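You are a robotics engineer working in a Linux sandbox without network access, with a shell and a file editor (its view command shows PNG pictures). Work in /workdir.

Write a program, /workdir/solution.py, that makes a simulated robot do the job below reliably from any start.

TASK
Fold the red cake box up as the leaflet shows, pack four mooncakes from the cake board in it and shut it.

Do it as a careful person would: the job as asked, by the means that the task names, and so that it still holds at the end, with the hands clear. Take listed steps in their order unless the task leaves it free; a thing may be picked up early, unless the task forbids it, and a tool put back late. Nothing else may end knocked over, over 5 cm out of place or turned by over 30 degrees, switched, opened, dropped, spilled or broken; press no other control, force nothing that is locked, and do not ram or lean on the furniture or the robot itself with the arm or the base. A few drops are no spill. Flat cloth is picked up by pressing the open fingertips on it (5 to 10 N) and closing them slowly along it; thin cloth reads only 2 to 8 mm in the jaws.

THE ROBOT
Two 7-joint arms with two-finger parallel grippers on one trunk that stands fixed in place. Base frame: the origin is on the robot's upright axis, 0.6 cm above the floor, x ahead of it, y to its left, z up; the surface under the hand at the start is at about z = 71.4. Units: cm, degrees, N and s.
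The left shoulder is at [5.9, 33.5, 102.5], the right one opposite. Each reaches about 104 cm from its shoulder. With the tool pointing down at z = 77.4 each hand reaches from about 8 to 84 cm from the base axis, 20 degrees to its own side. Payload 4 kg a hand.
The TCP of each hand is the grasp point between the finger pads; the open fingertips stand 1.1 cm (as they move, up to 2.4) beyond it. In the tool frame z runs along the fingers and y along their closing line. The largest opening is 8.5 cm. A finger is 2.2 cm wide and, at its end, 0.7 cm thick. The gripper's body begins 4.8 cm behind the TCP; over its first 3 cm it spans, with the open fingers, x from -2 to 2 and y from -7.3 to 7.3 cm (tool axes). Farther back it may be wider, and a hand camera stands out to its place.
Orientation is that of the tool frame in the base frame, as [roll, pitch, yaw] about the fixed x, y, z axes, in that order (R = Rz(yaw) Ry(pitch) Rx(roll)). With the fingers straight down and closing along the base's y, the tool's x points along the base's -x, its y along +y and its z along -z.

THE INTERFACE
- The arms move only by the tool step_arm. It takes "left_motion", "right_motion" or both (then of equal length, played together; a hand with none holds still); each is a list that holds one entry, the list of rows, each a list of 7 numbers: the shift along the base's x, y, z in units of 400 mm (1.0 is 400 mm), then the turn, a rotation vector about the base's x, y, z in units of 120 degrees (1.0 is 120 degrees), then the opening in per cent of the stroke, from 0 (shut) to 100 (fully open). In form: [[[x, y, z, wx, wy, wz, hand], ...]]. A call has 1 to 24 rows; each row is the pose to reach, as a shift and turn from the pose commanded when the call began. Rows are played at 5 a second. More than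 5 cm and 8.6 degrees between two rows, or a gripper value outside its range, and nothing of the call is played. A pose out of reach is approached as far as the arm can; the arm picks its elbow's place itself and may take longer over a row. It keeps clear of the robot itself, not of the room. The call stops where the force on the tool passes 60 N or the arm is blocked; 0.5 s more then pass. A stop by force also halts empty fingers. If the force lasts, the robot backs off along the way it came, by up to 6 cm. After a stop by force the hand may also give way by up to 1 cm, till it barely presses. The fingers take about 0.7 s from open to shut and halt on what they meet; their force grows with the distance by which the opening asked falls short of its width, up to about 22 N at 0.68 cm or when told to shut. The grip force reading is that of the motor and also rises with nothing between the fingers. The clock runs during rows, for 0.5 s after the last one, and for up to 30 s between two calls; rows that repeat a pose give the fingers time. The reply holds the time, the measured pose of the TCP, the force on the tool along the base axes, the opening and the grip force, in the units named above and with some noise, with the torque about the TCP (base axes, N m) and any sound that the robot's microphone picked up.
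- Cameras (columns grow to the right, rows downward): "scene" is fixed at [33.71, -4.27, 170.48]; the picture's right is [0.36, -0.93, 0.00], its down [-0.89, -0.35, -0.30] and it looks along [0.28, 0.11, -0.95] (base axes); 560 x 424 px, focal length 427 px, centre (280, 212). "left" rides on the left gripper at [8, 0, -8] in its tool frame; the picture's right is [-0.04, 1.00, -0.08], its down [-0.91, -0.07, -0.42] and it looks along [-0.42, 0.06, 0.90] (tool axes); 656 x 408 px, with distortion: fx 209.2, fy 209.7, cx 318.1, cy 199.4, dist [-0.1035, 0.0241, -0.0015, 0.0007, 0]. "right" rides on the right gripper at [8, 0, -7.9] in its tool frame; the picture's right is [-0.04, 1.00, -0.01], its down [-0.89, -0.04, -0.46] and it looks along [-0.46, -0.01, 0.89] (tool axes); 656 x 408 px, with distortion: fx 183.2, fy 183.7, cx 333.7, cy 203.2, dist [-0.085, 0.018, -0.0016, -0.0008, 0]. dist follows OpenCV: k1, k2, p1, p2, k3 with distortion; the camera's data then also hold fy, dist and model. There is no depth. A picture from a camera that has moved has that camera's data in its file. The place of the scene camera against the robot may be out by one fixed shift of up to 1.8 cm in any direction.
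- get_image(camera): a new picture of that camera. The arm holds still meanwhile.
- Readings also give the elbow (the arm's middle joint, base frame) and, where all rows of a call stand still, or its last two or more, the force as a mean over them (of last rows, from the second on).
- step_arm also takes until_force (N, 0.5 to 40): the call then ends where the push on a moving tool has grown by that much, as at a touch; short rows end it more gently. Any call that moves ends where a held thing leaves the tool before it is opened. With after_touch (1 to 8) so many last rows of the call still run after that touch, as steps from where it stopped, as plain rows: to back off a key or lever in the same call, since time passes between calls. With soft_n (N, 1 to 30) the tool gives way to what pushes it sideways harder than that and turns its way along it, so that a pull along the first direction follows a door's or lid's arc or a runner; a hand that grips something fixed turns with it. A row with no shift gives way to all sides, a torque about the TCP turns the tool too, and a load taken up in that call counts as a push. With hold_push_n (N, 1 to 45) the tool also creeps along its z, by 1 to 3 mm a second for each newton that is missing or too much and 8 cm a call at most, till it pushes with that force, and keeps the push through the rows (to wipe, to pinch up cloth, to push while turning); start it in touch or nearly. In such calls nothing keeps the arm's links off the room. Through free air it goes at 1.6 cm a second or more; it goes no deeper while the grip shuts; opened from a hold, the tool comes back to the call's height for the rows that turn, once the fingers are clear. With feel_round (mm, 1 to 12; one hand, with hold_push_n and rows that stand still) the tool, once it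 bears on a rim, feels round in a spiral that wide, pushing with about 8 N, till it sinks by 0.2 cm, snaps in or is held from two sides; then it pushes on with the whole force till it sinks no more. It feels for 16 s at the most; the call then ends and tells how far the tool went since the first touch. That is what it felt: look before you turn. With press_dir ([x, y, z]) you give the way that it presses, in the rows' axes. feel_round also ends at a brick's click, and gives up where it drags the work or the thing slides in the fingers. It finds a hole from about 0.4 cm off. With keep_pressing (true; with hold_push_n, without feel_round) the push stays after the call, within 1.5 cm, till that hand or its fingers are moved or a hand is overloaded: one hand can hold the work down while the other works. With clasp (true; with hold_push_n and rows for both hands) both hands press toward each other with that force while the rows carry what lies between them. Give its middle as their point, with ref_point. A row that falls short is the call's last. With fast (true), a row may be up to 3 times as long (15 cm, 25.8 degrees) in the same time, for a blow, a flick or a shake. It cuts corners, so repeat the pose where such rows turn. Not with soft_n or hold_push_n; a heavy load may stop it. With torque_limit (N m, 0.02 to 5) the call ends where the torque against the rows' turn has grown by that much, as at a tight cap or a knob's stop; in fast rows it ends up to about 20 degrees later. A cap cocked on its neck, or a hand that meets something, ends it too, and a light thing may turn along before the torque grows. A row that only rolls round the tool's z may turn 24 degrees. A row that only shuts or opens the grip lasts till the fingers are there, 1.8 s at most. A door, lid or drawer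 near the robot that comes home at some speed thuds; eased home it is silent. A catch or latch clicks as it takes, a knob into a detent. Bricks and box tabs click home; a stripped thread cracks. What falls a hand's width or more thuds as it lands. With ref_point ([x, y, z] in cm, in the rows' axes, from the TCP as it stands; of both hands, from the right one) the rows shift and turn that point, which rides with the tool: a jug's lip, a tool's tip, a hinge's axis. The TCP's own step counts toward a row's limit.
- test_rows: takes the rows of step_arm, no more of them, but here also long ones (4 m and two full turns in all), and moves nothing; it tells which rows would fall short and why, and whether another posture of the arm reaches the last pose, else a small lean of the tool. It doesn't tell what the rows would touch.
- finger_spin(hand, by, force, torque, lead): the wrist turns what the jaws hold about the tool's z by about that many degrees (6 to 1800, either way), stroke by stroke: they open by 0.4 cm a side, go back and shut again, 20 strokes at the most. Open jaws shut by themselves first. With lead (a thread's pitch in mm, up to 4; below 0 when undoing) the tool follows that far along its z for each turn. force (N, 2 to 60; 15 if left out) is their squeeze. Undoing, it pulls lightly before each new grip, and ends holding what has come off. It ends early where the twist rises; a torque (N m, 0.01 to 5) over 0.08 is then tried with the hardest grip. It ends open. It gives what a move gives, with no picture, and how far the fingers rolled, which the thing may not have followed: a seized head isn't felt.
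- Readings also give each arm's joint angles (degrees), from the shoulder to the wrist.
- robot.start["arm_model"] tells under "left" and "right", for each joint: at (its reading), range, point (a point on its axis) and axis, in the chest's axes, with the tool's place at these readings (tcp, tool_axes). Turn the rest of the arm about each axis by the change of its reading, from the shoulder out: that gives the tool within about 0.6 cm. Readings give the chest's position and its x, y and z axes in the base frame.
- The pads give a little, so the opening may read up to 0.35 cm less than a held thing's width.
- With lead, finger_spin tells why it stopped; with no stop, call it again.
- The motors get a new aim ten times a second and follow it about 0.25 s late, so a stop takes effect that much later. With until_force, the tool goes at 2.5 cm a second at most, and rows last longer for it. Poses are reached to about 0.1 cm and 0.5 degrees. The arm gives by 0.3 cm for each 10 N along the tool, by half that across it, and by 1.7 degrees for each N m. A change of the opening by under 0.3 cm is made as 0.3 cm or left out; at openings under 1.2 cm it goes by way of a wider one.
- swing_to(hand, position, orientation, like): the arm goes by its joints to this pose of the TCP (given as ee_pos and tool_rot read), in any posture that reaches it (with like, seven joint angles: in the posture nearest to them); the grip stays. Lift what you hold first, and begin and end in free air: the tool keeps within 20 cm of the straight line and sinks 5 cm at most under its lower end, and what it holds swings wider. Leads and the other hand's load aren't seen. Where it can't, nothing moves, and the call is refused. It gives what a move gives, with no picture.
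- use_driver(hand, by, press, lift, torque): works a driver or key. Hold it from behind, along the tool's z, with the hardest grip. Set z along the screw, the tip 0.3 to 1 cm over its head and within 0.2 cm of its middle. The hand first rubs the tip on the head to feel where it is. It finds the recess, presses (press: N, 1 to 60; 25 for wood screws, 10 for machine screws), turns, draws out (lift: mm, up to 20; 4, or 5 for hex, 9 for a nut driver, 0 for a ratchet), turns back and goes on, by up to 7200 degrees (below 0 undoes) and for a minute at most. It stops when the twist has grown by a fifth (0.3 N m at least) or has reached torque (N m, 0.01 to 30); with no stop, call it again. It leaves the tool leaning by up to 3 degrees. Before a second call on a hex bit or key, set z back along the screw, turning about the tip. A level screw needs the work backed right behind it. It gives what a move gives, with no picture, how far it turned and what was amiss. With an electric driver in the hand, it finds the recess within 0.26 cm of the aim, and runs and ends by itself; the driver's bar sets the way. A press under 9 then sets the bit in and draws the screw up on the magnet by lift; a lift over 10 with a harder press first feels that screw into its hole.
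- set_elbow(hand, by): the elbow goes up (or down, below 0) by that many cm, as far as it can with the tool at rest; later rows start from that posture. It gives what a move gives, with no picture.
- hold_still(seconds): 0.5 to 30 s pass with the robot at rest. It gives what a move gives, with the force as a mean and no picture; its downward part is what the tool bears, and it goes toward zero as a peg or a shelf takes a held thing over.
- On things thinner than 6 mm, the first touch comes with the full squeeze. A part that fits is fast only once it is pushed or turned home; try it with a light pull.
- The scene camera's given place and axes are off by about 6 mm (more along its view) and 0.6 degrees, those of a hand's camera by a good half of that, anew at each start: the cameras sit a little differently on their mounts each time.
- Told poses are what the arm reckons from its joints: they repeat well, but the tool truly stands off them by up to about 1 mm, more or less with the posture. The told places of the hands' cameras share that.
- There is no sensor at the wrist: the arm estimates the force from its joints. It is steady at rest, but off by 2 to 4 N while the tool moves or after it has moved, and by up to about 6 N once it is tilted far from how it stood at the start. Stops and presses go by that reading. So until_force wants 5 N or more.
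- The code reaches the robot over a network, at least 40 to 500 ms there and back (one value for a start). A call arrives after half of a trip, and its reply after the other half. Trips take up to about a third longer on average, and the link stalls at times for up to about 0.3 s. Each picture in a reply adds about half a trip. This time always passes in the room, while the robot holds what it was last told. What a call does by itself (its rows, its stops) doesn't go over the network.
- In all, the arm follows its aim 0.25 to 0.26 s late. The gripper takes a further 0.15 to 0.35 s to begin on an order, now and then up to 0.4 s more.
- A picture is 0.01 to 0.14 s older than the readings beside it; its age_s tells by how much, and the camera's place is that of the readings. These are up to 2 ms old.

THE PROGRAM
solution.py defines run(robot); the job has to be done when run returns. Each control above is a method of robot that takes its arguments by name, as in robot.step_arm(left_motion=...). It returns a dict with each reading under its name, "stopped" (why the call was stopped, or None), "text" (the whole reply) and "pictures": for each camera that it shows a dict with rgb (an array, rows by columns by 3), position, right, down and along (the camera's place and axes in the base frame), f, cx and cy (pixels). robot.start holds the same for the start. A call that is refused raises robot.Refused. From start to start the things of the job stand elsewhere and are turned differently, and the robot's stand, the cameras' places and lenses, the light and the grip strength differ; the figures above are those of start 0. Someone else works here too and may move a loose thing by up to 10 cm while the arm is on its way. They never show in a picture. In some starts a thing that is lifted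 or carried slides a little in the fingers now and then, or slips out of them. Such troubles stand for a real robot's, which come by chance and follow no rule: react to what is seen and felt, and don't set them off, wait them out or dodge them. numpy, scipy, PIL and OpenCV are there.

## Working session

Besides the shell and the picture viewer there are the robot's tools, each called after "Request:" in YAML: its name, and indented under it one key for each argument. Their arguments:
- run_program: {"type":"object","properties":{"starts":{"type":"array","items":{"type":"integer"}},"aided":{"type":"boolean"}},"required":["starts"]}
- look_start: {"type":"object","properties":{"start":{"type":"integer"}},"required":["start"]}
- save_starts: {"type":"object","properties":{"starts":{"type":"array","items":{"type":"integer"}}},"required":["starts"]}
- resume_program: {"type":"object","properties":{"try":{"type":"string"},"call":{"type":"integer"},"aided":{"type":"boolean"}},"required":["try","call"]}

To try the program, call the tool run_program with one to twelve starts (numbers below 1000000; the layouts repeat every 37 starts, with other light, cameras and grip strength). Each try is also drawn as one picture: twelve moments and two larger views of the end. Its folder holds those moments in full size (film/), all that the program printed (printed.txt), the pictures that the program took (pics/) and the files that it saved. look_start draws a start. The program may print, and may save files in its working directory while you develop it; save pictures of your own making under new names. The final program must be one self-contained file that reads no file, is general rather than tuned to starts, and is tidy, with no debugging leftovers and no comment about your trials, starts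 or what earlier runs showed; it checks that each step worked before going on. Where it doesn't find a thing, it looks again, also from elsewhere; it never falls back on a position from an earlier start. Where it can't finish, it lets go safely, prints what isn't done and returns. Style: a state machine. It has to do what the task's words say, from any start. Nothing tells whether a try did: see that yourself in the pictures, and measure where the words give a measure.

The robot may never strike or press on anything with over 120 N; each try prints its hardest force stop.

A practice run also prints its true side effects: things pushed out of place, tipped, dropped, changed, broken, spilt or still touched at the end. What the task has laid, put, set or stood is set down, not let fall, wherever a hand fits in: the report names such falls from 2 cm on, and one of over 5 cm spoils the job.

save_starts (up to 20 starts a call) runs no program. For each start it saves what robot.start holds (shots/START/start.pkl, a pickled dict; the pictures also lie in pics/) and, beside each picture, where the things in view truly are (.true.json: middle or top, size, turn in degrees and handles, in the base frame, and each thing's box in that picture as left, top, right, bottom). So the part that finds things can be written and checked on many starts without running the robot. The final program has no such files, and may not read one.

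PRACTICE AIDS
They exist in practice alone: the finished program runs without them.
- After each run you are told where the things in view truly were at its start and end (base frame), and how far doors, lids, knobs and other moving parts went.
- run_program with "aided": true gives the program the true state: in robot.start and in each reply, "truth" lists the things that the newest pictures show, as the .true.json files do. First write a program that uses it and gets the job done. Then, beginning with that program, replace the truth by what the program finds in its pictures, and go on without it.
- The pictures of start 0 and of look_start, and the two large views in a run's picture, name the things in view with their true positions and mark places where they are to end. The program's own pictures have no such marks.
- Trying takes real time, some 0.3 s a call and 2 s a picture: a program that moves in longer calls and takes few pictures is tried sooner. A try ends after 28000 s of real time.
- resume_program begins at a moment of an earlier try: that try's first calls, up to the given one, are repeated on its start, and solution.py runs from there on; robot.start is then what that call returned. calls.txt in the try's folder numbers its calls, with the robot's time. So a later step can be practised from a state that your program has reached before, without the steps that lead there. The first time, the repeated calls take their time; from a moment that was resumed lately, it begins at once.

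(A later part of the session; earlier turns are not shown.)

```bash
cd /workdir && ls src tools && wc -l src/* && sed -n '/=== 10/,$p' runs/083_start130/printed.txt | cut -c1-260 | head -80
```

```text
src:
p0_base.py
p1_vision.py
p1_x_cakes.py
p2_table.py
p3_arms.py
p5_job.py
p6_lid.py
p7_pack.py
p8_run.py
p9_dev.py

tools:
board.py
cam.py
grips.py
jumps.py
last.sh
log.sh
maps.py
mont.py
orthoall.py
ov.py
peek.sh
polls.py
polls2.py
sub.py
sum.sh
t_blank.py
t_cake.py
t_loose.py
t_map.py
t_plan.py
truth.py
  171 src/p0_base.py
  193 src/p1_vision.py
  103 src/p1_x_cakes.py
  118 src/p2_table.py
  206 src/p3_arms.py
  425 src/p5_job.py
  164 src/p6_lid.py
  178 src/p7_pack.py
   51 src/p8_run.py
  114 src/p9_dev.py
 1723 total
=== 10 make room for the front (after call 165)
      .[166] r [53.3  1.9 26.4] give [ 0.04 -0.09  0.06] gap 0.0 37.5 # q [-19  20 -38  96  13  69 157] el [ 19 -38 142]
      .[167] l [-20.1  -1.4  16.9] give [-0.09 -0.04 -0.06] gap 0.0 51.2 # q [-62  38 -64 105  39  62 163] el [ 17  56 136]
 [168] look l [ 45.4  27.3 -90.8] err [-0.02  0.34] 0.2 ag [0.94]  
      .[169] l [-7.6 -0.1  1.6] give [ 0.05 -0.05 -0.04] gap 3.49 0.0 # q [-32  50 -44 116  58  40 130] el [ 33  51 130]
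      .[170] l [-7.7  0.   1.6] give [-0.04  0.02 -0.01] gap 0.29 57.9 # q [-33  50 -44 115  57  40 131] el [ 33  51 130]
      .[171] l [ 1.5 -2.   1.7] give [-0.06 -0.05 -0.05] gap 0.29 57.2 # q [-15  46 -37 119  52  33  93] el [ 35  41 132]
      .[172] l [ 1.5 -2.1  1.6] give [-0.06 -0.07 -0.03] gap 3.49 0.0 # q [-14  46 -36 119  52  32  92] el [ 35  41 132]
      .[173] l [ 1.5 -2.1  3.9] give [-0.09 -0.1  -0.08] gap 3.49 0.0 # q [-17  43 -40 118  48  36  95] el [ 33  42 133]
      .[174] l [ 1.5 -2.1 12. ] give [-0.09 -0.07  0.  ] gap 3.49 0.0 # q [-24  35 -50 114  37  48 104] el [ 27  43 137]
      .[175] l [-18.2   8.5  17. ] give [-0.1  -0.04 -0.01] gap 0.0 51.2 # q [-53  45 -74 105  47  68 143] el [ 23  57 133]
      .[176] r [18.3 -8.5 17.1] give [0.15 0.01 0.08] gap 0.0 38.2 # q [ 18  41 -34  81  24  65 125] el [ 32 -25 134]
 [178] look lr [ 46.8  19.1 -61.4] err [0.03 0.08] 0.3 ag [0.93 0.95]  
=== 11 fold the front wall up (after call 178)
      .[179] r [18.1 -8.6 17. ] give [-0.    0.   -0.02] gap 0.0 37.6 # q [ 18  41 -34  81  24  65 124] el [ 32 -25 134]
      .[180] l [-1.2  1.5 12. ] give [-0.04 -0.08 -0.02] gap 0.0 51.4 # q [-42  64 -77 101  43  60 152] el [ 33  59 121]
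 [181] look r [ 46.6  19.1 -61.6] err [-0.08 -0.06] 0.1 ag [0.95]  
      .[182] l [-1.2  1.6  0.9] give [-0.03 -0.02 -0.11] gap 0.0 50.9 # q [-39  74 -68 104  54  50 151] el [ 37  59 115]
      .[183] l [-1.2  1.6  0.3] give [0.02 0.04 1.79] gap 0.0 51.4 # q [-39  74 -67 103  54  49 152] el [ 37  59 114]
 [184] look r [ 46.8  19.  -61.7] err [-0.07 -0.06] -0.1 ag [0.92]  
      .[185] r [ 14.  -19.2  11.9] give [ 0.03  0.02 -0.07] gap 0.0 38.2 # q [ 18  37 -39 104  30  50 136] el [ 30 -26 136]
      .[186] r [  0. -19.   1.] give [ 0.03  0.02 -0.  ] gap 0.0 37.6 # q [ 42  52 -31  96  38  42 116] el [ 31 -12 128]
      .[187] r [ -0.  -18.9  -0. ] give [-0.03  0.08  0.24] gap 0.0 37.9 # q [ 42  54 -31  96  39  41 116] el [ 32 -11 128]
      .[188] r [  0.  -18.3  -0. ] give [ 0.01 -0.13  0.09] gap 0.0 53.8 # q [ 41  54 -31  95  38  42 117] el [ 32 -11 127]
      .[189] r [ -0.  -18.2   0. ] give [-0.03 -1.61  0.13] gap 0.0 53.5 # q [ 40  56 -32  92  37  46 120] el [ 33 -11 127]
      .[189] l [-1.2  1.8  0.3] give [0.07 1.06 1.8 ] gap 0.0 51.2 # q [-39  74 -67 104  55  48 151] el [ 37  59 115]
      .[190] r [ -0.1 -15.7   3.1] give [-0.06 -0.17  0.13] gap 0.0 53.8 # q [ 40  53 -33  89  35  49 122] el [ 32 -12 128]
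      .[191] r [  0.  -19.2   3.5] give [ 0.02  0.   -0.01] gap 0.0 37.8 # q [ 41  50 -32  96  36  45 118] el [ 31 -13 130]
      .[191] l [-1.2  1.8  0.3] give [0.15 0.23 1.76] gap 0.0 51.3 # q [-39  74 -67 103  54  49 151] el [ 37  59 114]
      .[192] r [ -0.  -19.4   0.3] give [-0.02 -0.03 -0.03] gap 0.0 38.0 # q [ 42  53 -30  97  38  41 116] el [ 31 -11 128]
      .[194] r [ -0.  -10.9   5.4] give [-0.   -0.13  0.22] gap 0.0 53.5 # q [ 52  44 -16 102  53  27 100] el [ 24 -10 133]
      .[196] r [  0.  -17.3   0.3] give [ 0.03 -0.09 -0.07] gap 0.0 37.8 # q [ 50  48 -20 104  47  29 104] el [ 26  -9 130]
      .[197] r [ 0.  -9.   3.5] give [ 0.   -0.2   0.15] gap 0.0 54.3 # q [ 37  59 -38  75  38  58 128] el [ 35 -12 124]
      .[199] r [ 14.  -15.3  14. ] give [ 0.03 -0.06 -0.02] gap 0.0 37.7 # q [ 15  41 -45  95  33  58 137] el [ 32 -26 135]
      .[200] l [-1.4  1.6  0.8] give [-0.05  0.04 -0.05] gap 0.0 51.1 # q [-39  74 -67 104  54  50 151] el [ 37  59 115]
      .[201] l [-1.5  1.6 12. ] give [-0.14  0.01 -0.03] gap 0.0 51.2 # q [-42  64 -77 101  43  60 152] el [ 33  59 121]
      .[202] l [-18.2   8.6  17. ] give [-0.14 -0.08  0.01] gap 0.0 51.2 # q [-54  45 -74 106  47  68 143] el [ 22  57 133]
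      .[203] r [18.1 -8.6 17.1] give [0.04 0.01 0.09] gap 0.0 37.6 # q [ 16  42 -38  81  27  66 122] el [ 33 -26 134]
 [205] look lr [ 46.9  19.  -61.3] err [0.08 0.16] 0.2 ag [0.92 0.87] fr=48/49 in=40/41 
=== 12 roll the inner wall in (after call 205)
      .[206] r [18.1 -8.7 17.1] give [ 0.04 -0.01  0.08] gap 0.0 37.9 # q [ 16  42 -38  80  27  66 122] el [ 33 -26 134]
      .[207] l [-1.2  1.6 12. ] give [-0.01 -0.01 -0.03] gap 0.0 50.7 # q [-42  64 -77 100  43  61 153] el [ 33  59 121]
 [208] look r [ 46.8  19.1 -61.6] err [-0.06  0.13] -0.2 ag [0.95]  
      .[209] l [-1.2  1.6  1. ] give [-0.02 -0.04  0.01] gap 0.0 51.4 # q [-39  74 -67 103  53  50 151] el [ 37  59 115]
      .[210] l [-1.2  1.6  0.3] give [-0.    0.02  1.78] gap 0.0 51.0 # q [-39  74 -67 103  54  49 152] el [ 37  59 114]
 [211] look r [ 46.9  19.1 -61.8] err [-0.1  0.1] -0.2 ag [0.93]  
      .[212] r [  2.4 -16.6  10.5] give [ 0.06 -0.05 -0.01] gap 4.45 0.0 # q [ 28  34 -27 122   1   1  75] el [ 27 -23 137]
      .[213] r [ 2.3 -7.1  4.7] give [ 0.   -0.03  0.14] gap 4.48 0.0 # q [ 30  48 -21 115   2 -15  82] el [ 33 -18 131]
      .[214] r [ 2.3 -6.7  4.4] give [-0.   -0.09  0.1 ] gap 3.78 1.1 # q [ 29  48 -22 110   2  -5  81] el [ 34 -18 131]
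      .[215] r [ 2.3 -6.8  4. ] give [ 0.04 -0.09  0.35] gap 3.2 1.2 # q [ 27  49 -24 106   2   4  81] el [ 35 -19 130]
      .[216] r [ 2.3 -7.1  3.5] give [ 0.03 -0.08  0.45] gap 2.43 2.7 # q [ 26  52 -26  95   1  22  80] el [ 36 -19 129]
   [217] !! stopped in row 4 (right hand): the held thing left the tool; the commanded pose is now the measured one
   [218] !! stopped in row 1 (right hand): the held thing left the tool; the commanded pose is now the measured one
   [219] !! stopped in row 1 (right hand): the held thing left the tool; the commanded pose is now the measured one
      .[220] r [ 2.4 -7.   2.9] give [0.12 0.27 0.22] gap 2.11 5.2 # q [ 26  56 -26  84   0  38  78] el [ 38 -18 126]
      .[221] r [ 2.4 -7.2  3.1] give [0.1  0.37 0.18] gap 2.43 3.8 # q [ 28  66 -25  60  -2  67  75] el [ 40 -15 120]
      .[222] r [ 2.4 -7.4  3.1] give [ 0.14  0.26 -0.01] gap 2.5 12.0 # q [ 31  74 -24  43  -4  85  72] el [ 41 -13 114]
      .[223] r [ 2.4 -7.7  3.2] give [0.13 0.33 0.31] gap 2.05 27.9 # q [ 31  75 -24  41  -4  87  72] el [ 41 -13 113]
   [224] !! stopped in row 4 (right hand): the held thing left the tool; the commanded pose is now the measured one
      .[225] r [ 2.4 -7.6  2.7] give [0.1  0.41 0.24] gap 1.89 15.4 # q [ 28  66 -25  61  -3  67  75] el [ 40 -15 120]
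      .[226] r [ 2.4 -7.5  2.8] give [0.06 0.3  0.96] gap 1.12 6.7 # q [ 26  56 -26  85   0  37  78] el [ 38 -18 126]
      .[227] l [-1.2  1.5  0.7] give [ 0.06 -0.09 -0.16] gap 0.0 51.4 # q [-38  73 -66 103  53  50 152] el [ 37  59 115]
      .[228] l [-1.3  1.5 11.9] give [ 0.   -0.08 -0.14] gap 0.0 51.1 # q [-41  64 -76 101  43  60 153] el [ 34  58 122]
   [230] !! left hand out of reach, approached as far as the arm can: row 7 (row 7: joint 4 at its end (1 is at the shoulder); short by 0.3 cm and 3.0 degrees)
      .[230] l [-6.7 -7.2 10.9] give [0. 0. 0.] gap 0.0 51.4 # q [-62  50 -62 145 -33  -5  31] el [ 20  62 130]
   [231] !! left hand out of reach, approached as far as the arm can: row 1
   [232] !! left hand out of reach, approached as far as the arm can: row 1 (row 1: joint 4 at its end (1 is at the shoulder); short by 0.3 cm and 3.0 degrees)
      .[232] l [-6.7 -7.1 11. ] give [0. 0. 0.] gap 0.0 50.9 # q [-59  47 -56 145  37  -5 -41] el [ 21  59 132]
Setback at "roll the inner wall in": a pose is out of reach
      .[233] l [-11.9  -7.   17.6] give [-0.01 -0.    0.05] gap 0.0 51.5 # q [-87  50 -86 140  31  23 -38] el [  7  65 130]
      .[234] r [ 2.2 -7.6  2.4] give [-0.15  0.25  0.54] gap 2.94 0.3 # q [ 26  56 -26  85   0  37  78] el [ 38 -18 126]
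      .[235] r [ 5.2 -7.6 17.4] give [-0.02 -0.01 -0.03] gap 3.04 2.4 # q [ 21  43 -30  80  -2  55  76] el [ 33 -23 133]
      .[237] l [-18.1   8.6  17. ] give [-0.   -0.04  0.05] gap 0.0 51.4 # q [ -52   71 -104  105   68   98  123] el [ 29  65 117]
      .[238] r [18.  -8.6 17. ] give [-0.06 -0.03 -0.  ] gap 0.93 46.8 # q [ 18  42 -35  80  25  66 123] el [ 33 -25 134]
 [240] look lr [ 47.   19.  -61.6] err [-10.8    5.59] -61.9 ag [0.06 0.04 0.12 0.03 0.11 0.03] fr=48/91 ri=3/57 in=40/122 TILT 27
Setback at "roll the inner wall in": the box does not look as it should
      .[241] r [18.  -8.6 17.1] give [-0.08 -0.04 -0.  ] gap 2.94 0.1 # q [ 18  42 -35  80  25  66 123] el [ 33 -25 134]
      .[242] r [17.9 -8.7 25.6] give [-0.09 -0.08  0.04] gap 2.94 0.1 # q [ 18  37 -36  72  21  78 126] el [ 30 -26 136]
      .[243] l [-18.1   8.6  25.6] give [-0.01 -0.    0.  ] gap 0.0 51.3 # q [ -54   59 -104   97   57   99  131] el [ 26  63 125]
      .[244] l [-18.1   8.6  17. ] give [-0.02 -0.04 -0.02] gap 0.0 51.2 # q [-54  66 -98 106  65  91 126] el [ 28  64 120]
```

```bash
cd /workdir && cat src/p0_base.py src/p2_table.py src/p3_arms.py
```

```text
"""Fold the red cake box as its leaflet shows, pack four mooncakes in it and shut it.

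The job is a state machine (class Job). Each state looks, acts and looks again; it names the
next state only when the pictures show that its step has worked. The box is followed by fitting
a hinged model of its panels to its red outline in the hand cameras' pictures.

Units are cm, degrees and N. The box frame has its origin on the table under the middle of the
box's floor, with x to the right, y toward the lid and z up.
"""
import collections
import itertools
import re
from functools import partial
from operator import itemgetter

import cv2
import numpy as np
from scipy import ndimage, optimize, sparse
from scipy.sparse import csgraph
from scipy.spatial.transform import Rotation

X, Y, Z = np.eye(3)
LEFT, RIGHT = 'left', 'right'
OTHER = {LEFT: RIGHT, RIGHT: LEFT}
SIGN = {LEFT: -1, RIGHT: 1}
first = itemgetter(0)


class Setback(Exception):
    """A step did not work; it may be tried again."""


def require(condition, complaint):
    if not condition:
        raise Setback(complaint)


# ---------------------------------------------------------------------------------- geometry

def vec(*values):
    return np.array(values, float)


def unit(v):
    return v / np.linalg.norm(v, axis=-1, keepdims=True)


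def polar(angle):
    return vec(np.cos(np.radians(angle)), np.sin(np.radians(angle)))


def turn(axis, angle):
    return Rotation.from_rotvec(unit(axis) * np.radians(angle)).as_matrix()


def wrap(angle):
    return (angle + 180) % 360 - 180


def placed(points, poses):
    """Points (n, 2) of the box frame on the table (m, n, 2), for poses (m, 3) of x, y, yaw."""
    poses = np.atleast_2d(poses)
    cos, sin = polar(poses[:, 2])[:, :, None]
    x, y = np.asarray(points, float).T[:2]
    return np.stack([poses[:, :1] + cos * x - sin * y, poses[:, 1:2] + sin * x + cos * y], -1)


def lattice(*axes):
    return np.stack(np.meshgrid(*axes, indexing='ij'), -1).astype(float)


def along_outline(corners, spacing):
    """Evenly spaced points on a polygon's edges, with the direction of the edge at each."""
    corners = np.asarray(corners, float)
    points, directions = [], []
    for a, b in zip(corners, np.roll(corners, -1, 0)):
        count = max(1, round(np.linalg.norm(b - a) / spacing))
        points += [a + (b - a) * (i + 0.5) / count for i in range(count)]
        directions += [unit(b - a)] * count
    return np.array(points), np.array(directions)


# ----------------------------------------------------------------------------- the box model

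CARD = 0.3
WALL = 4.3
SIDE_X, END_Y, EAR_Y, WING_X = 7.65, 8.15, 7.83, 7.22
LID = 15.3


def cut_pattern():
    """The panels as they lie flat: name -> (parent, point on hinge, hinge axis, corners)."""
    def both_sides(*half):
        return [*half, *[(-x, y) for x, y in reversed(half)]]

    lid_y = END_Y + WALL
    flap_y = lid_y + LID
    panels = {
        'floor': (None, (0, 0), X, both_sides((SIDE_X, -END_Y), (SIDE_X, END_Y))),
        'front': ('floor', (0, -END_Y), -X, both_sides((7.75, -12.47), (7.75, -END_Y))),
        'rim': ('front', (0, -12.47), -X, both_sides((7.75, -13.16), (7.75, -12.47))),
        'inner': ('rim', (0, -13.16), -X, both_sides(
            (2.4, -17.1), (2.6, -17.4), (5.9, -17.4), (6.1, -17.1), (7.1, -17.1), (7.4, -13.16))),
        'back': ('floor', (0, END_Y), X, both_sides((7.75, END_Y), (7.75, lid_y))),
        'lid': ('back', (0, lid_y), X, both_sides((7.3, lid_y), (7.3, flap_y))),
        'flap': ('lid', (0, flap_y), X, both_sides((6.7, flap_y), (5.6, 31.2))),
    }
    for side, s in SIGN.items():
        def part(parent, hinge, axis, *corners):
            return parent, (s * hinge[0], hinge[1]), axis, [(s * x, y) for x, y in corners]

        wall = side + ' side'
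        panels[wall] = part('floor', (SIDE_X, 0), -s * Y,
                            (SIDE_X, -EAR_Y), (12, -EAR_Y), (12, EAR_Y), (SIDE_X, EAR_Y))
        panels[side + ' front ear'] = part(wall, (0, -EAR_Y), -X, (8, -EAR_Y), (11.8, -EAR_Y),
                                           (11.8, -12.2), (10.9, -13.25), (8, -13.25))
        panels[side + ' back ear'] = part(wall, (0, EAR_Y), X, (8, EAR_Y), (11.8, EAR_Y),
                                          (11.8, 11.7), (10.9, 12.75), (8, 12.75))
        panels[side + ' wing'] = part('lid', (WING_X, 0), -s * Y, (WING_X, 13.1), (9.4, 14.6),
                                      (10.65, 17), (10.65, 25.7), (WING_X, 27.1))
    return panels


PANELS = cut_pattern()
RIMS = {name: along_outline(panel[3], 0.8) for name, panel in PANELS.items()}


class Box:
    """Where the box stands (x, y, z of the table, yaw) and how far each crease is folded."""

    def __init__(self, **state):
        self.state = {**dict.fromkeys(PANELS, 0.0), **state}
        self.pose = vec(self['x'], self['y'], self['yaw'])
        self.origin = vec(self['x'], self['y'], self['z'])
        self.axes = turn(Z, self['yaw'])
        self.ex, self.ey = self.axes.T[:2]

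    def __getitem__(self, key):
        return self.state[key]

    def changed(self, changes):
        return Box(**{**self.state, **dict(changes)})

    def moved_to(self, pose):
        return self.changed(zip(('x', 'y', 'yaw'), pose))

    def point(self, x, y, z):
        return self.origin + self.axes @ (x, y, z)

    def panel_frames(self):
        """For each panel the rotation and shift that take it from the flat pattern to its place."""
        frames = {None: (self.axes, self.point(0, 0, CARD / 2))}
        folds = Rotation.from_rotvec([p[2] * np.radians(self[n]) for n, p in PANELS.items()])
        for (name, (parent, hinge, _, _)), fold in zip(PANELS.items(), folds.as_matrix()):
            rotation, shift = frames[parent]
            pivot = vec(*hinge, 0)
            frames[name] = rotation @ fold, shift + rotation @ (pivot - fold @ pivot)
        return frames

    def rims(self, eye):
        """Points round that face of each panel which the eye sees, and the edges' directions."""
        frames = self.panel_frames()
        points, directions = [], []
        for name, (flat, along) in RIMS.items():
            rotation, shift = frames[name]
            normal = rotation[:, 2] * np.sign(rotation[:, 2] @ (eye - shift))
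            points.append(flat @ rotation.T[:2] + shift + normal * CARD / 2)
            directions.append(along @ rotation.T[:2])
        return points, directions


# --------------------------------------------------------------------------------- the table

# What a stretch of the work asks of the box's place, as points of the box frame: where there
# must be table underneath, where it must be bare, and where each arm's wrist has to get to.
Needs = collections.namedtuple('Needs', 'support room wrists')
FOR_WALLS = Needs([(-14, -4), (14, -4), (0, -10)],
                  [(17, -14), (18, -7), (18, 0), (18, 7), (17, 14), (-18, 0)],
                  {LEFT: [(-8, 13)], RIGHT: [(8, 13)]})
FOR_FRONT = Needs([(0, -20.5), (-8, -9), (8, -9)],
                  [(13, -10), (11, -19)],
                  {LEFT: [(-10, 12)], RIGHT: [(0, -8), (0, -19), (14, 8)]})
FOR_LID = Needs([(-8, -11), (8, -11)],
                [(15, 0), (18, 10), (22, 16), (22, 22), (16, 26), (-16, 26), (-26, 25)],
                {LEFT: [(-15, 20)], RIGHT: [(15, 20)]})
FOR_PACKING = Needs([(-8, -11), (8, -11)], [(14, -4), (14, 4), (-26, 24)], {LEFT: [(-15, 20)], RIGHT: [(-8, 6)]})
BLANK_OUTLINE = along_outline([(7.5, -17.4), (12, -13), (12, 12), (10.7, 26), (5.6, 31.2), (-5.6, 31.2),
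                               (-10.7, 26), (-12, 12), (-12, -13), (-7.5, -17.4)], 2.5)[0]
FOOTPRINT = np.vstack([BLANK_OUTLINE, lattice([-5, 5], np.arange(-9, 25, 8)).reshape(-1, 2)])


class TableMap:
    """The room that the table offers, in cells of 1 cm: its bare top and its front edge."""

    CORNER = vec(5, -55)
    CELLS = lattice(np.arange(120), np.arange(145)) + CORNER

    def __init__(self, views, box):
        points = np.dstack([self.CELLS, np.full(self.CELLS.shape[:2], box['z'])])
        blank = self.paint([placed(BLANK_OUTLINE, box.pose)[0]])
        away = ndimage.distance_transform_edt(~blank)
        votes = np.zeros(blank.shape)
        for view in views:
            colour = view.colours(np.dstack([view.chroma, view.score]), points)
            chroma, seen = colour[..., :2], abs(colour[..., 2]) > 0.5
            ring = seen & (away > 1) & (away < 6)
            if ring.sum() > 50:
                wood = np.median(chroma[ring], 0) / (np.median(chroma[ring], 0) ** 2).sum()
                wooden = (chroma @ wood > 0.65) & (abs(chroma @ (wood[::-1] * (1, -1))) < 0.3)
                votes += seen * np.where(wooden, 1, -0.9)
        labels, _ = ndimage.label(ndimage.binary_opening((votes > 0) | (away <= 1), iterations=3))
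        bare = labels == np.median(labels[blank])
        self.edge = self.front_edge(bare, votes < 0)
        free = ndimage.binary_opening(bare | (self.depth(self.CELLS) < 3), iterations=5)
        self.clearance = ndimage.distance_transform_edt(free) - ndimage.distance_transform_edt(~free)

    def paint(self, polygons):
        mask = np.zeros(self.CELLS.shape[:2], np.uint8)
        for polygon in polygons:
            cv2.fillPoly(mask, [np.round(polygon - self.CORNER).astype(np.int32)[:, ::-1]], 1)
        return mask > 0

    def front_edge(self, bare, other):
        """The straight line (normal and distance) along which the bare top is seen to begin."""
        rows, columns = bare.argmax(0), np.arange(bare.shape[1])
        starts = np.column_stack([rows, columns])[(rows > 2) & other[rows - 2, columns]] + self.CORNER
        if len(starts) < 20:
            raise Setback("the table's front edge is not in sight")
        normals = polar(np.arange(-50, 51)).T
        distances = normals @ starts.T
        support = (abs(distances[:, :, None] - distances[:, None]) < 0.8).sum(2)
        i, j = np.unravel_index(support.argmax(), support.shape)
        return normals[i], distances[i, j]

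    def depth(self, points):
        """How far points lie behind the table's front edge."""
        return points @ self.edge[0] - self.edge[1]

    def room(self, points):
        """How far points lie from anything that stands on or beside the table."""
        return sample(self.clearance, (points - self.CORNER)[..., ::-1])

    def crowding(self, points, poses):
        return (np.maximum(2.5 - self.room(placed(points, poses)), 0) ** 2).sum(1)

    def awkwardness(self, poses, needs, shoulders):
        """How badly each pose of the box suits these needs."""
        poses = np.atleast_2d(poses)
        cost = (((poses - (48, 10, -88)) / (14, 20, 12)) ** 2).sum(1) + np.maximum(46 - poses[:, 0], 0) ** 2
        cost += 10 * (np.maximum(-self.depth(placed(needs.support, poses)), 0) ** 2).sum(1)
        cost += 4 * (self.crowding(needs.room, poses) + self.crowding(FOOTPRINT, poses))
        for hand, wrists in needs.wrists.items():
            places = placed(wrists, poses)
            stretch = np.linalg.norm(places - shoulders[hand][:2], axis=-1) - REACH + 2
            crossing = SIGN[hand] * places[..., 1] - 20
            cost += (np.maximum(stretch, 0) ** 2 / 20 + np.maximum(crossing, 0) ** 2 / 3).sum(1)
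        return cost

    def best_pose(self, needs, shoulders):
        """The pose that suits the first of the needs, and the later ones as far as it can."""
        poses = lattice(np.arange(40, 75), np.arange(-4, 36), np.arange(-110, -54, 3)).reshape(-1, 3)
        first, *later = (self.awkwardness(poses, n, shoulders) for n in needs)
        return poses[np.argmin(first + sum(np.minimum(c, c.min() + 4) for c in later))]

    def route(self, start, goal):
        """Poses by which the box slides from start to goal, on the table and clear of things."""
        cell = vec(2, 2, 5)
        low, high = np.minimum(start, goal) - 8 * cell, np.maximum(start, goal) + 8 * cell
        grid = lattice(*map(np.arange, low, high, cell))
        poses = grid.reshape(-1, 3)
        toll = (1 + 3 * self.crowding(FOOTPRINT, poses)
                + np.maximum(-self.depth(placed(BLANK_OUTLINE, poses)), 0).mean(1) / 2
                + 3 * np.maximum(10 - self.depth(poses[:, :2]), 0) ** 2
                + np.maximum(abs(poses[:, 0] - 54) - 16, 0) ** 2)
        nodes = np.arange(len(poses)).reshape(grid.shape[:3])
        steps = lattice(*[(-1, 0, 1)] * 3).reshape(-1, 3).astype(int)
        heads = np.array([np.roll(nodes, step, (0, 1, 2))[1:-1, 1:-1, 1:-1].ravel() for step in steps])
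        tails = np.broadcast_to(nodes[1:-1, 1:-1, 1:-1].ravel(), heads.shape)
        lengths = np.linalg.norm(steps, axis=1)[:, None] * toll[heads]
        graph = sparse.csr_matrix((lengths.ravel(), (tails.ravel(), heads.ravel())), (len(poses),) * 2)
        node, last = (np.linalg.norm((poses - p) / cell, axis=1).argmin() for p in (start, goal))
        onward = csgraph.dijkstra(graph, indices=last, return_predecessors=True)[1]
        path = [start]
        while node != last:
            node = onward[node]
            path.append(poses[node])
        return [*ndimage.uniform_filter1d(vec(*path, goal), 3, axis=0)[1:-2], goal]


# ---------------------------------------------------------------------------------- the arms

NEAR, REACH = 26, 70.5  # how near to the shoulder and how far from it the wrist may come
HAND_LENGTH = 31.0      # from the wrist to the TCP
FINGER_HALF = 1.1       # half the width of a finger
STROKE = 8.5


class Pose(collections.namedtuple('Pose', 'tip rotation gap', defaults=[0.0])):
    """A hand's pose, told by the point between its fingertips, and its opening."""

    @staticmethod
    def finger_length(gap):
        """How far the fingertips stand beyond the TCP; the fingers swing on links."""
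        return np.sqrt(5.749 ** 2 - (gap / 2 - 0.55) ** 2) - 3.27

    @classmethod
    def by_corner(cls, point, rotation, side, gap=0.0):
        """The pose that has the fingertips' edge on the tool's +x or -x side at point."""
        return cls(point - side * FINGER_HALF * rotation[:, 0], rotation, gap)

    @property
    def tcp(self):
        return self.tip - self.rotation[:, 2] * self.finger_length(self.gap)

    def shifted(self, by):
        return self._replace(tip=self.tip + by)

    def opened(self, gap):
        """The same TCP with another opening."""
        return Pose(self.tcp + self.rotation[:, 2] * self.finger_length(gap), self.rotation, gap)


def upright(camera_side):
    """The tool pointing down, with its camera to that side."""
    return np.column_stack([camera_side, np.cross(-Z, camera_side), -Z])


def leaning(rotation, toward, angle):
    return turn(np.cross(Z, toward), angle) @ rotation


def heading(angle):
    return vec(*polar(angle), 0)


def attitude(rotation):
    """A hand's rotation as its lean about x and y from pointing down, and its camera's azimuth."""
    axis = np.cross(-Z, rotation[:, 2]) + 1e-9 * X
    lean = np.degrees(np.arccos(np.clip(-rotation[2, 2], -1, 1)))
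    camera_side = turn(axis, -lean) @ rotation[:, 0]
    return vec(*unit(axis)[:2] * lean, np.degrees(np.arctan2(camera_side[1], camera_side[0])))


def from_attitude(lean_x, lean_y, azimuth):
    return Rotation.from_rotvec((lean_x, lean_y, 0), degrees=True).as_matrix() @ upright(heading(azimuth))


class Slipped(Setback):
    """What was carried has left the fingers."""


class OutOfReach(Setback):
    """An arm fell short of a pose."""


class Arms:
    """Moves the hands through poses and keeps track of what each was last told."""

    MIDDLE_AZIMUTH = {LEFT: 315, RIGHT: 45}     # with the last joint in the middle of its range
    ELBOW_OUT = [-15, 30, -45, 85, 20, 75, 145]

    def __init__(self, robot):
        self.robot = robot
        self.reply = start = robot.start
        self.clicks = 0
        self.aim = {h: Pose(None, None, min(start[h + '_finger_gap'], STROKE)) for h in OTHER}
        self.aim = {h: self.measured(h) for h in OTHER}
        self.shoulders = {h: start['chest position'] + start['arm_model'][h]['point'][1] @ vec(*start['chest axes'])
                          for h in OTHER}

    def measured(self, hand):
        rotation = Rotation.from_euler('xyz', self.reply[hand + '_tool_rot'], degrees=True).as_matrix()
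        gap = self.aim[hand].gap
        return Pose(self.reply[hand + '_ee_pos'] + rotation[:, 2] * Pose.finger_length(gap), rotation, gap)

    def give(self, hand):
        """How far the hand is pushed off its aim; it gives about 1 cm for 20 N."""
        return self.measured(hand).tcp - self.aim[hand].tcp

    def opening(self, hand):
        return self.reply[hand + '_finger_gap']

    def squeeze(self, hand):
        return self.reply[hand + '_grip_force']

    def strain(self, hand, point, rotation):
        """By how much the wrist would be too far from the shoulder, or too near to it."""
        wrist = point - rotation[:, 2] * (HAND_LENGTH + Pose.finger_length(0))
        distance = np.linalg.norm(wrist - self.shoulders[hand])
        return max(distance - REACH, NEAR - distance, 0)

    def in_reach(self, hand, point, rotation, axis=None):
        """The rotation, turned about axis by no more than the arm needs to reach the point."""
        if axis is None:
            axis = np.cross(Z, point - self.shoulders[hand])
        angles = np.radians(sorted(range(-45, 46), key=abs))
        options = Rotation.from_rotvec(np.outer(angles, unit(axis))).as_matrix() @ rotation
        return min(options, key=lambda r: self.strain(hand, point, r))

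    def reaching(self, hand, point, rotation, side=0, axis=None):
        """A pose within reach that has the fingertips' middle, or an edge of them, at point."""
        return Pose.by_corner(point, self.in_reach(hand, point, rotation, axis), side)

    def rows(self, hand, poses, step=4.0, least=1):
        """Poses from the hand's aim through the given ones, at most step apart."""
        rows, last = [], self.aim[hand]
        for pose in poses:
            start = last.opened(pose.gap)
            twist = Rotation.from_matrix(pose.rotation @ start.rotation.T).as_rotvec()
            way = max(np.linalg.norm(pose.tip - start.tip) / step, np.degrees(np.linalg.norm(twist)) / 8)
            count = max(least, int(np.ceil(way - 1e-6)))
            rows += [Pose(start.tip + (pose.tip - start.tip) * t,
                          Rotation.from_rotvec(twist * t).as_matrix() @ start.rotation, pose.gap)
                     for t in np.arange(1, count + 1) / count]
            last = pose
        return rows

    def encode(self, hand, pose):
        aim = self.aim[hand]
        twist = Rotation.from_matrix(pose.rotation @ aim.rotation.T).as_rotvec(degrees=True)
        return np.r_[(pose.tcp - aim.tcp) / 40, twist / 120, np.clip(pose.gap / STROKE, 0, 1) * 100].tolist()

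    def play(self, paths, carrying=False, **options):
        """Play rows for one hand or both. With until_force, tell whether it ended at a touch."""
        while any(paths.values()):
            count = min(24, max(map(len, paths.values())))
            batch = {h: (rows + rows[-1:] * count)[:count] for h, rows in paths.items() if rows}
            self.reply = self.robot.step_arm(
                **{h + '_motion': [[self.encode(h, row) for row in rows]] for h, rows in batch.items()}, **options)
            self.clicks += self.reply['text'].count('click')
            self.aim.update({h: rows[-1] for h, rows in batch.items()})
            stop = self.reply['stopped']
            if not stop and 'out of reach' not in self.reply['text']:
                paths = {h: rows[count:] for h, rows in paths.items()}
                continue
            row = re.search(r'row (\d+)', stop or '')
            played = int(np.clip(int(row.group(1)), 1, count)) if row else count
            self.aim.update({h: rows[played - 1] for h, rows in batch.items()})
            rest = {h: [self.aim[h], *paths.get(h, [])[played:]] for h in OTHER}
            self.aim.update({h: self.measured(h) for h in (OTHER if stop else batch)})
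            if stop and 'left the tool' in stop:
                if carrying:
                    raise Slipped('it slipped out of the fingers')
                paths = {h: self.rows(h, poses) for h, poses in rest.items()}
            elif stop and 'until_force' in options:
                return True
            else:
                raise Setback(stop) if stop else OutOfReach('a pose is out of reach')
        return False

    def move(self, hand, *poses, step=4.0, dwell=0, **options):
        return self.play({hand: self.rows(hand, poses + poses[-1:] * dwell, step)}, **options)

    def move_both(self, poses, count):
        """Move both hands, each to its pose, in the same rows."""
        self.play({hand: self.rows(hand, [pose], least=count) for hand, pose in poses.items()})

    def travel(self, hand, goal, *poses, step=4.0):
        """Move through free air, turning the wrist the way round that it can go."""
        start, middle = self.aim[hand], self.MIDDLE_AZIMUTH[hand]
        before, after = attitude(start.rotation), attitude(goal.rotation)
        by_joint = middle + SIGN[hand] * self.reply[hand + '_joint angles'][-1]
        before[2], after[2] = by_joint + wrap(before[2] - by_joint), middle + wrap(after[2] - middle)
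        count = 1 + int(np.linalg.norm(after - before) / 30)
        way = [Pose(start.tip + (goal.tip - start.tip) * t, from_attitude(*before + (after - before) * t), goal.gap)
               for t in np.arange(1, count) / count]
        poses = goal, *poses
        try:
            self.move(hand, *way, *poses, step=step)
        except OutOfReach:
            self.raise_elbow(hand)
            self.move(hand, *poses, step=step)
        if np.linalg.norm(self.give(hand)) > 0.18:
            self.aim[hand] = self.measured(hand)
            self.move(hand, poses[-1], step=step)
        require(np.linalg.norm(self.give(hand)) <= 0.35, f'something is in the way of the {hand} hand')

    def swing(self, hand, pose):
        """Go to a pose by the joints, so that the arm ends with its elbow out."""
        self.grip(hand, pose.gap)
        self.reply = self.robot.swing_to(
            hand=hand, position=pose.tcp.tolist(), like=self.ELBOW_OUT,
            orientation=Rotation.from_matrix(pose.rotation).as_euler('xyz', degrees=True).tolist())
        self.aim[hand] = self.measured(hand)

    def raise_elbow(self, hand):
        self.reply = self.robot.set_elbow(hand=hand, by=25)

    def grip(self, hand, gap, dwell=3):
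        self.move(hand, self.aim[hand].opened(gap), dwell=dwell)

    def wait(self, seconds):
        self.reply = self.robot.hold_still(seconds=seconds)
```

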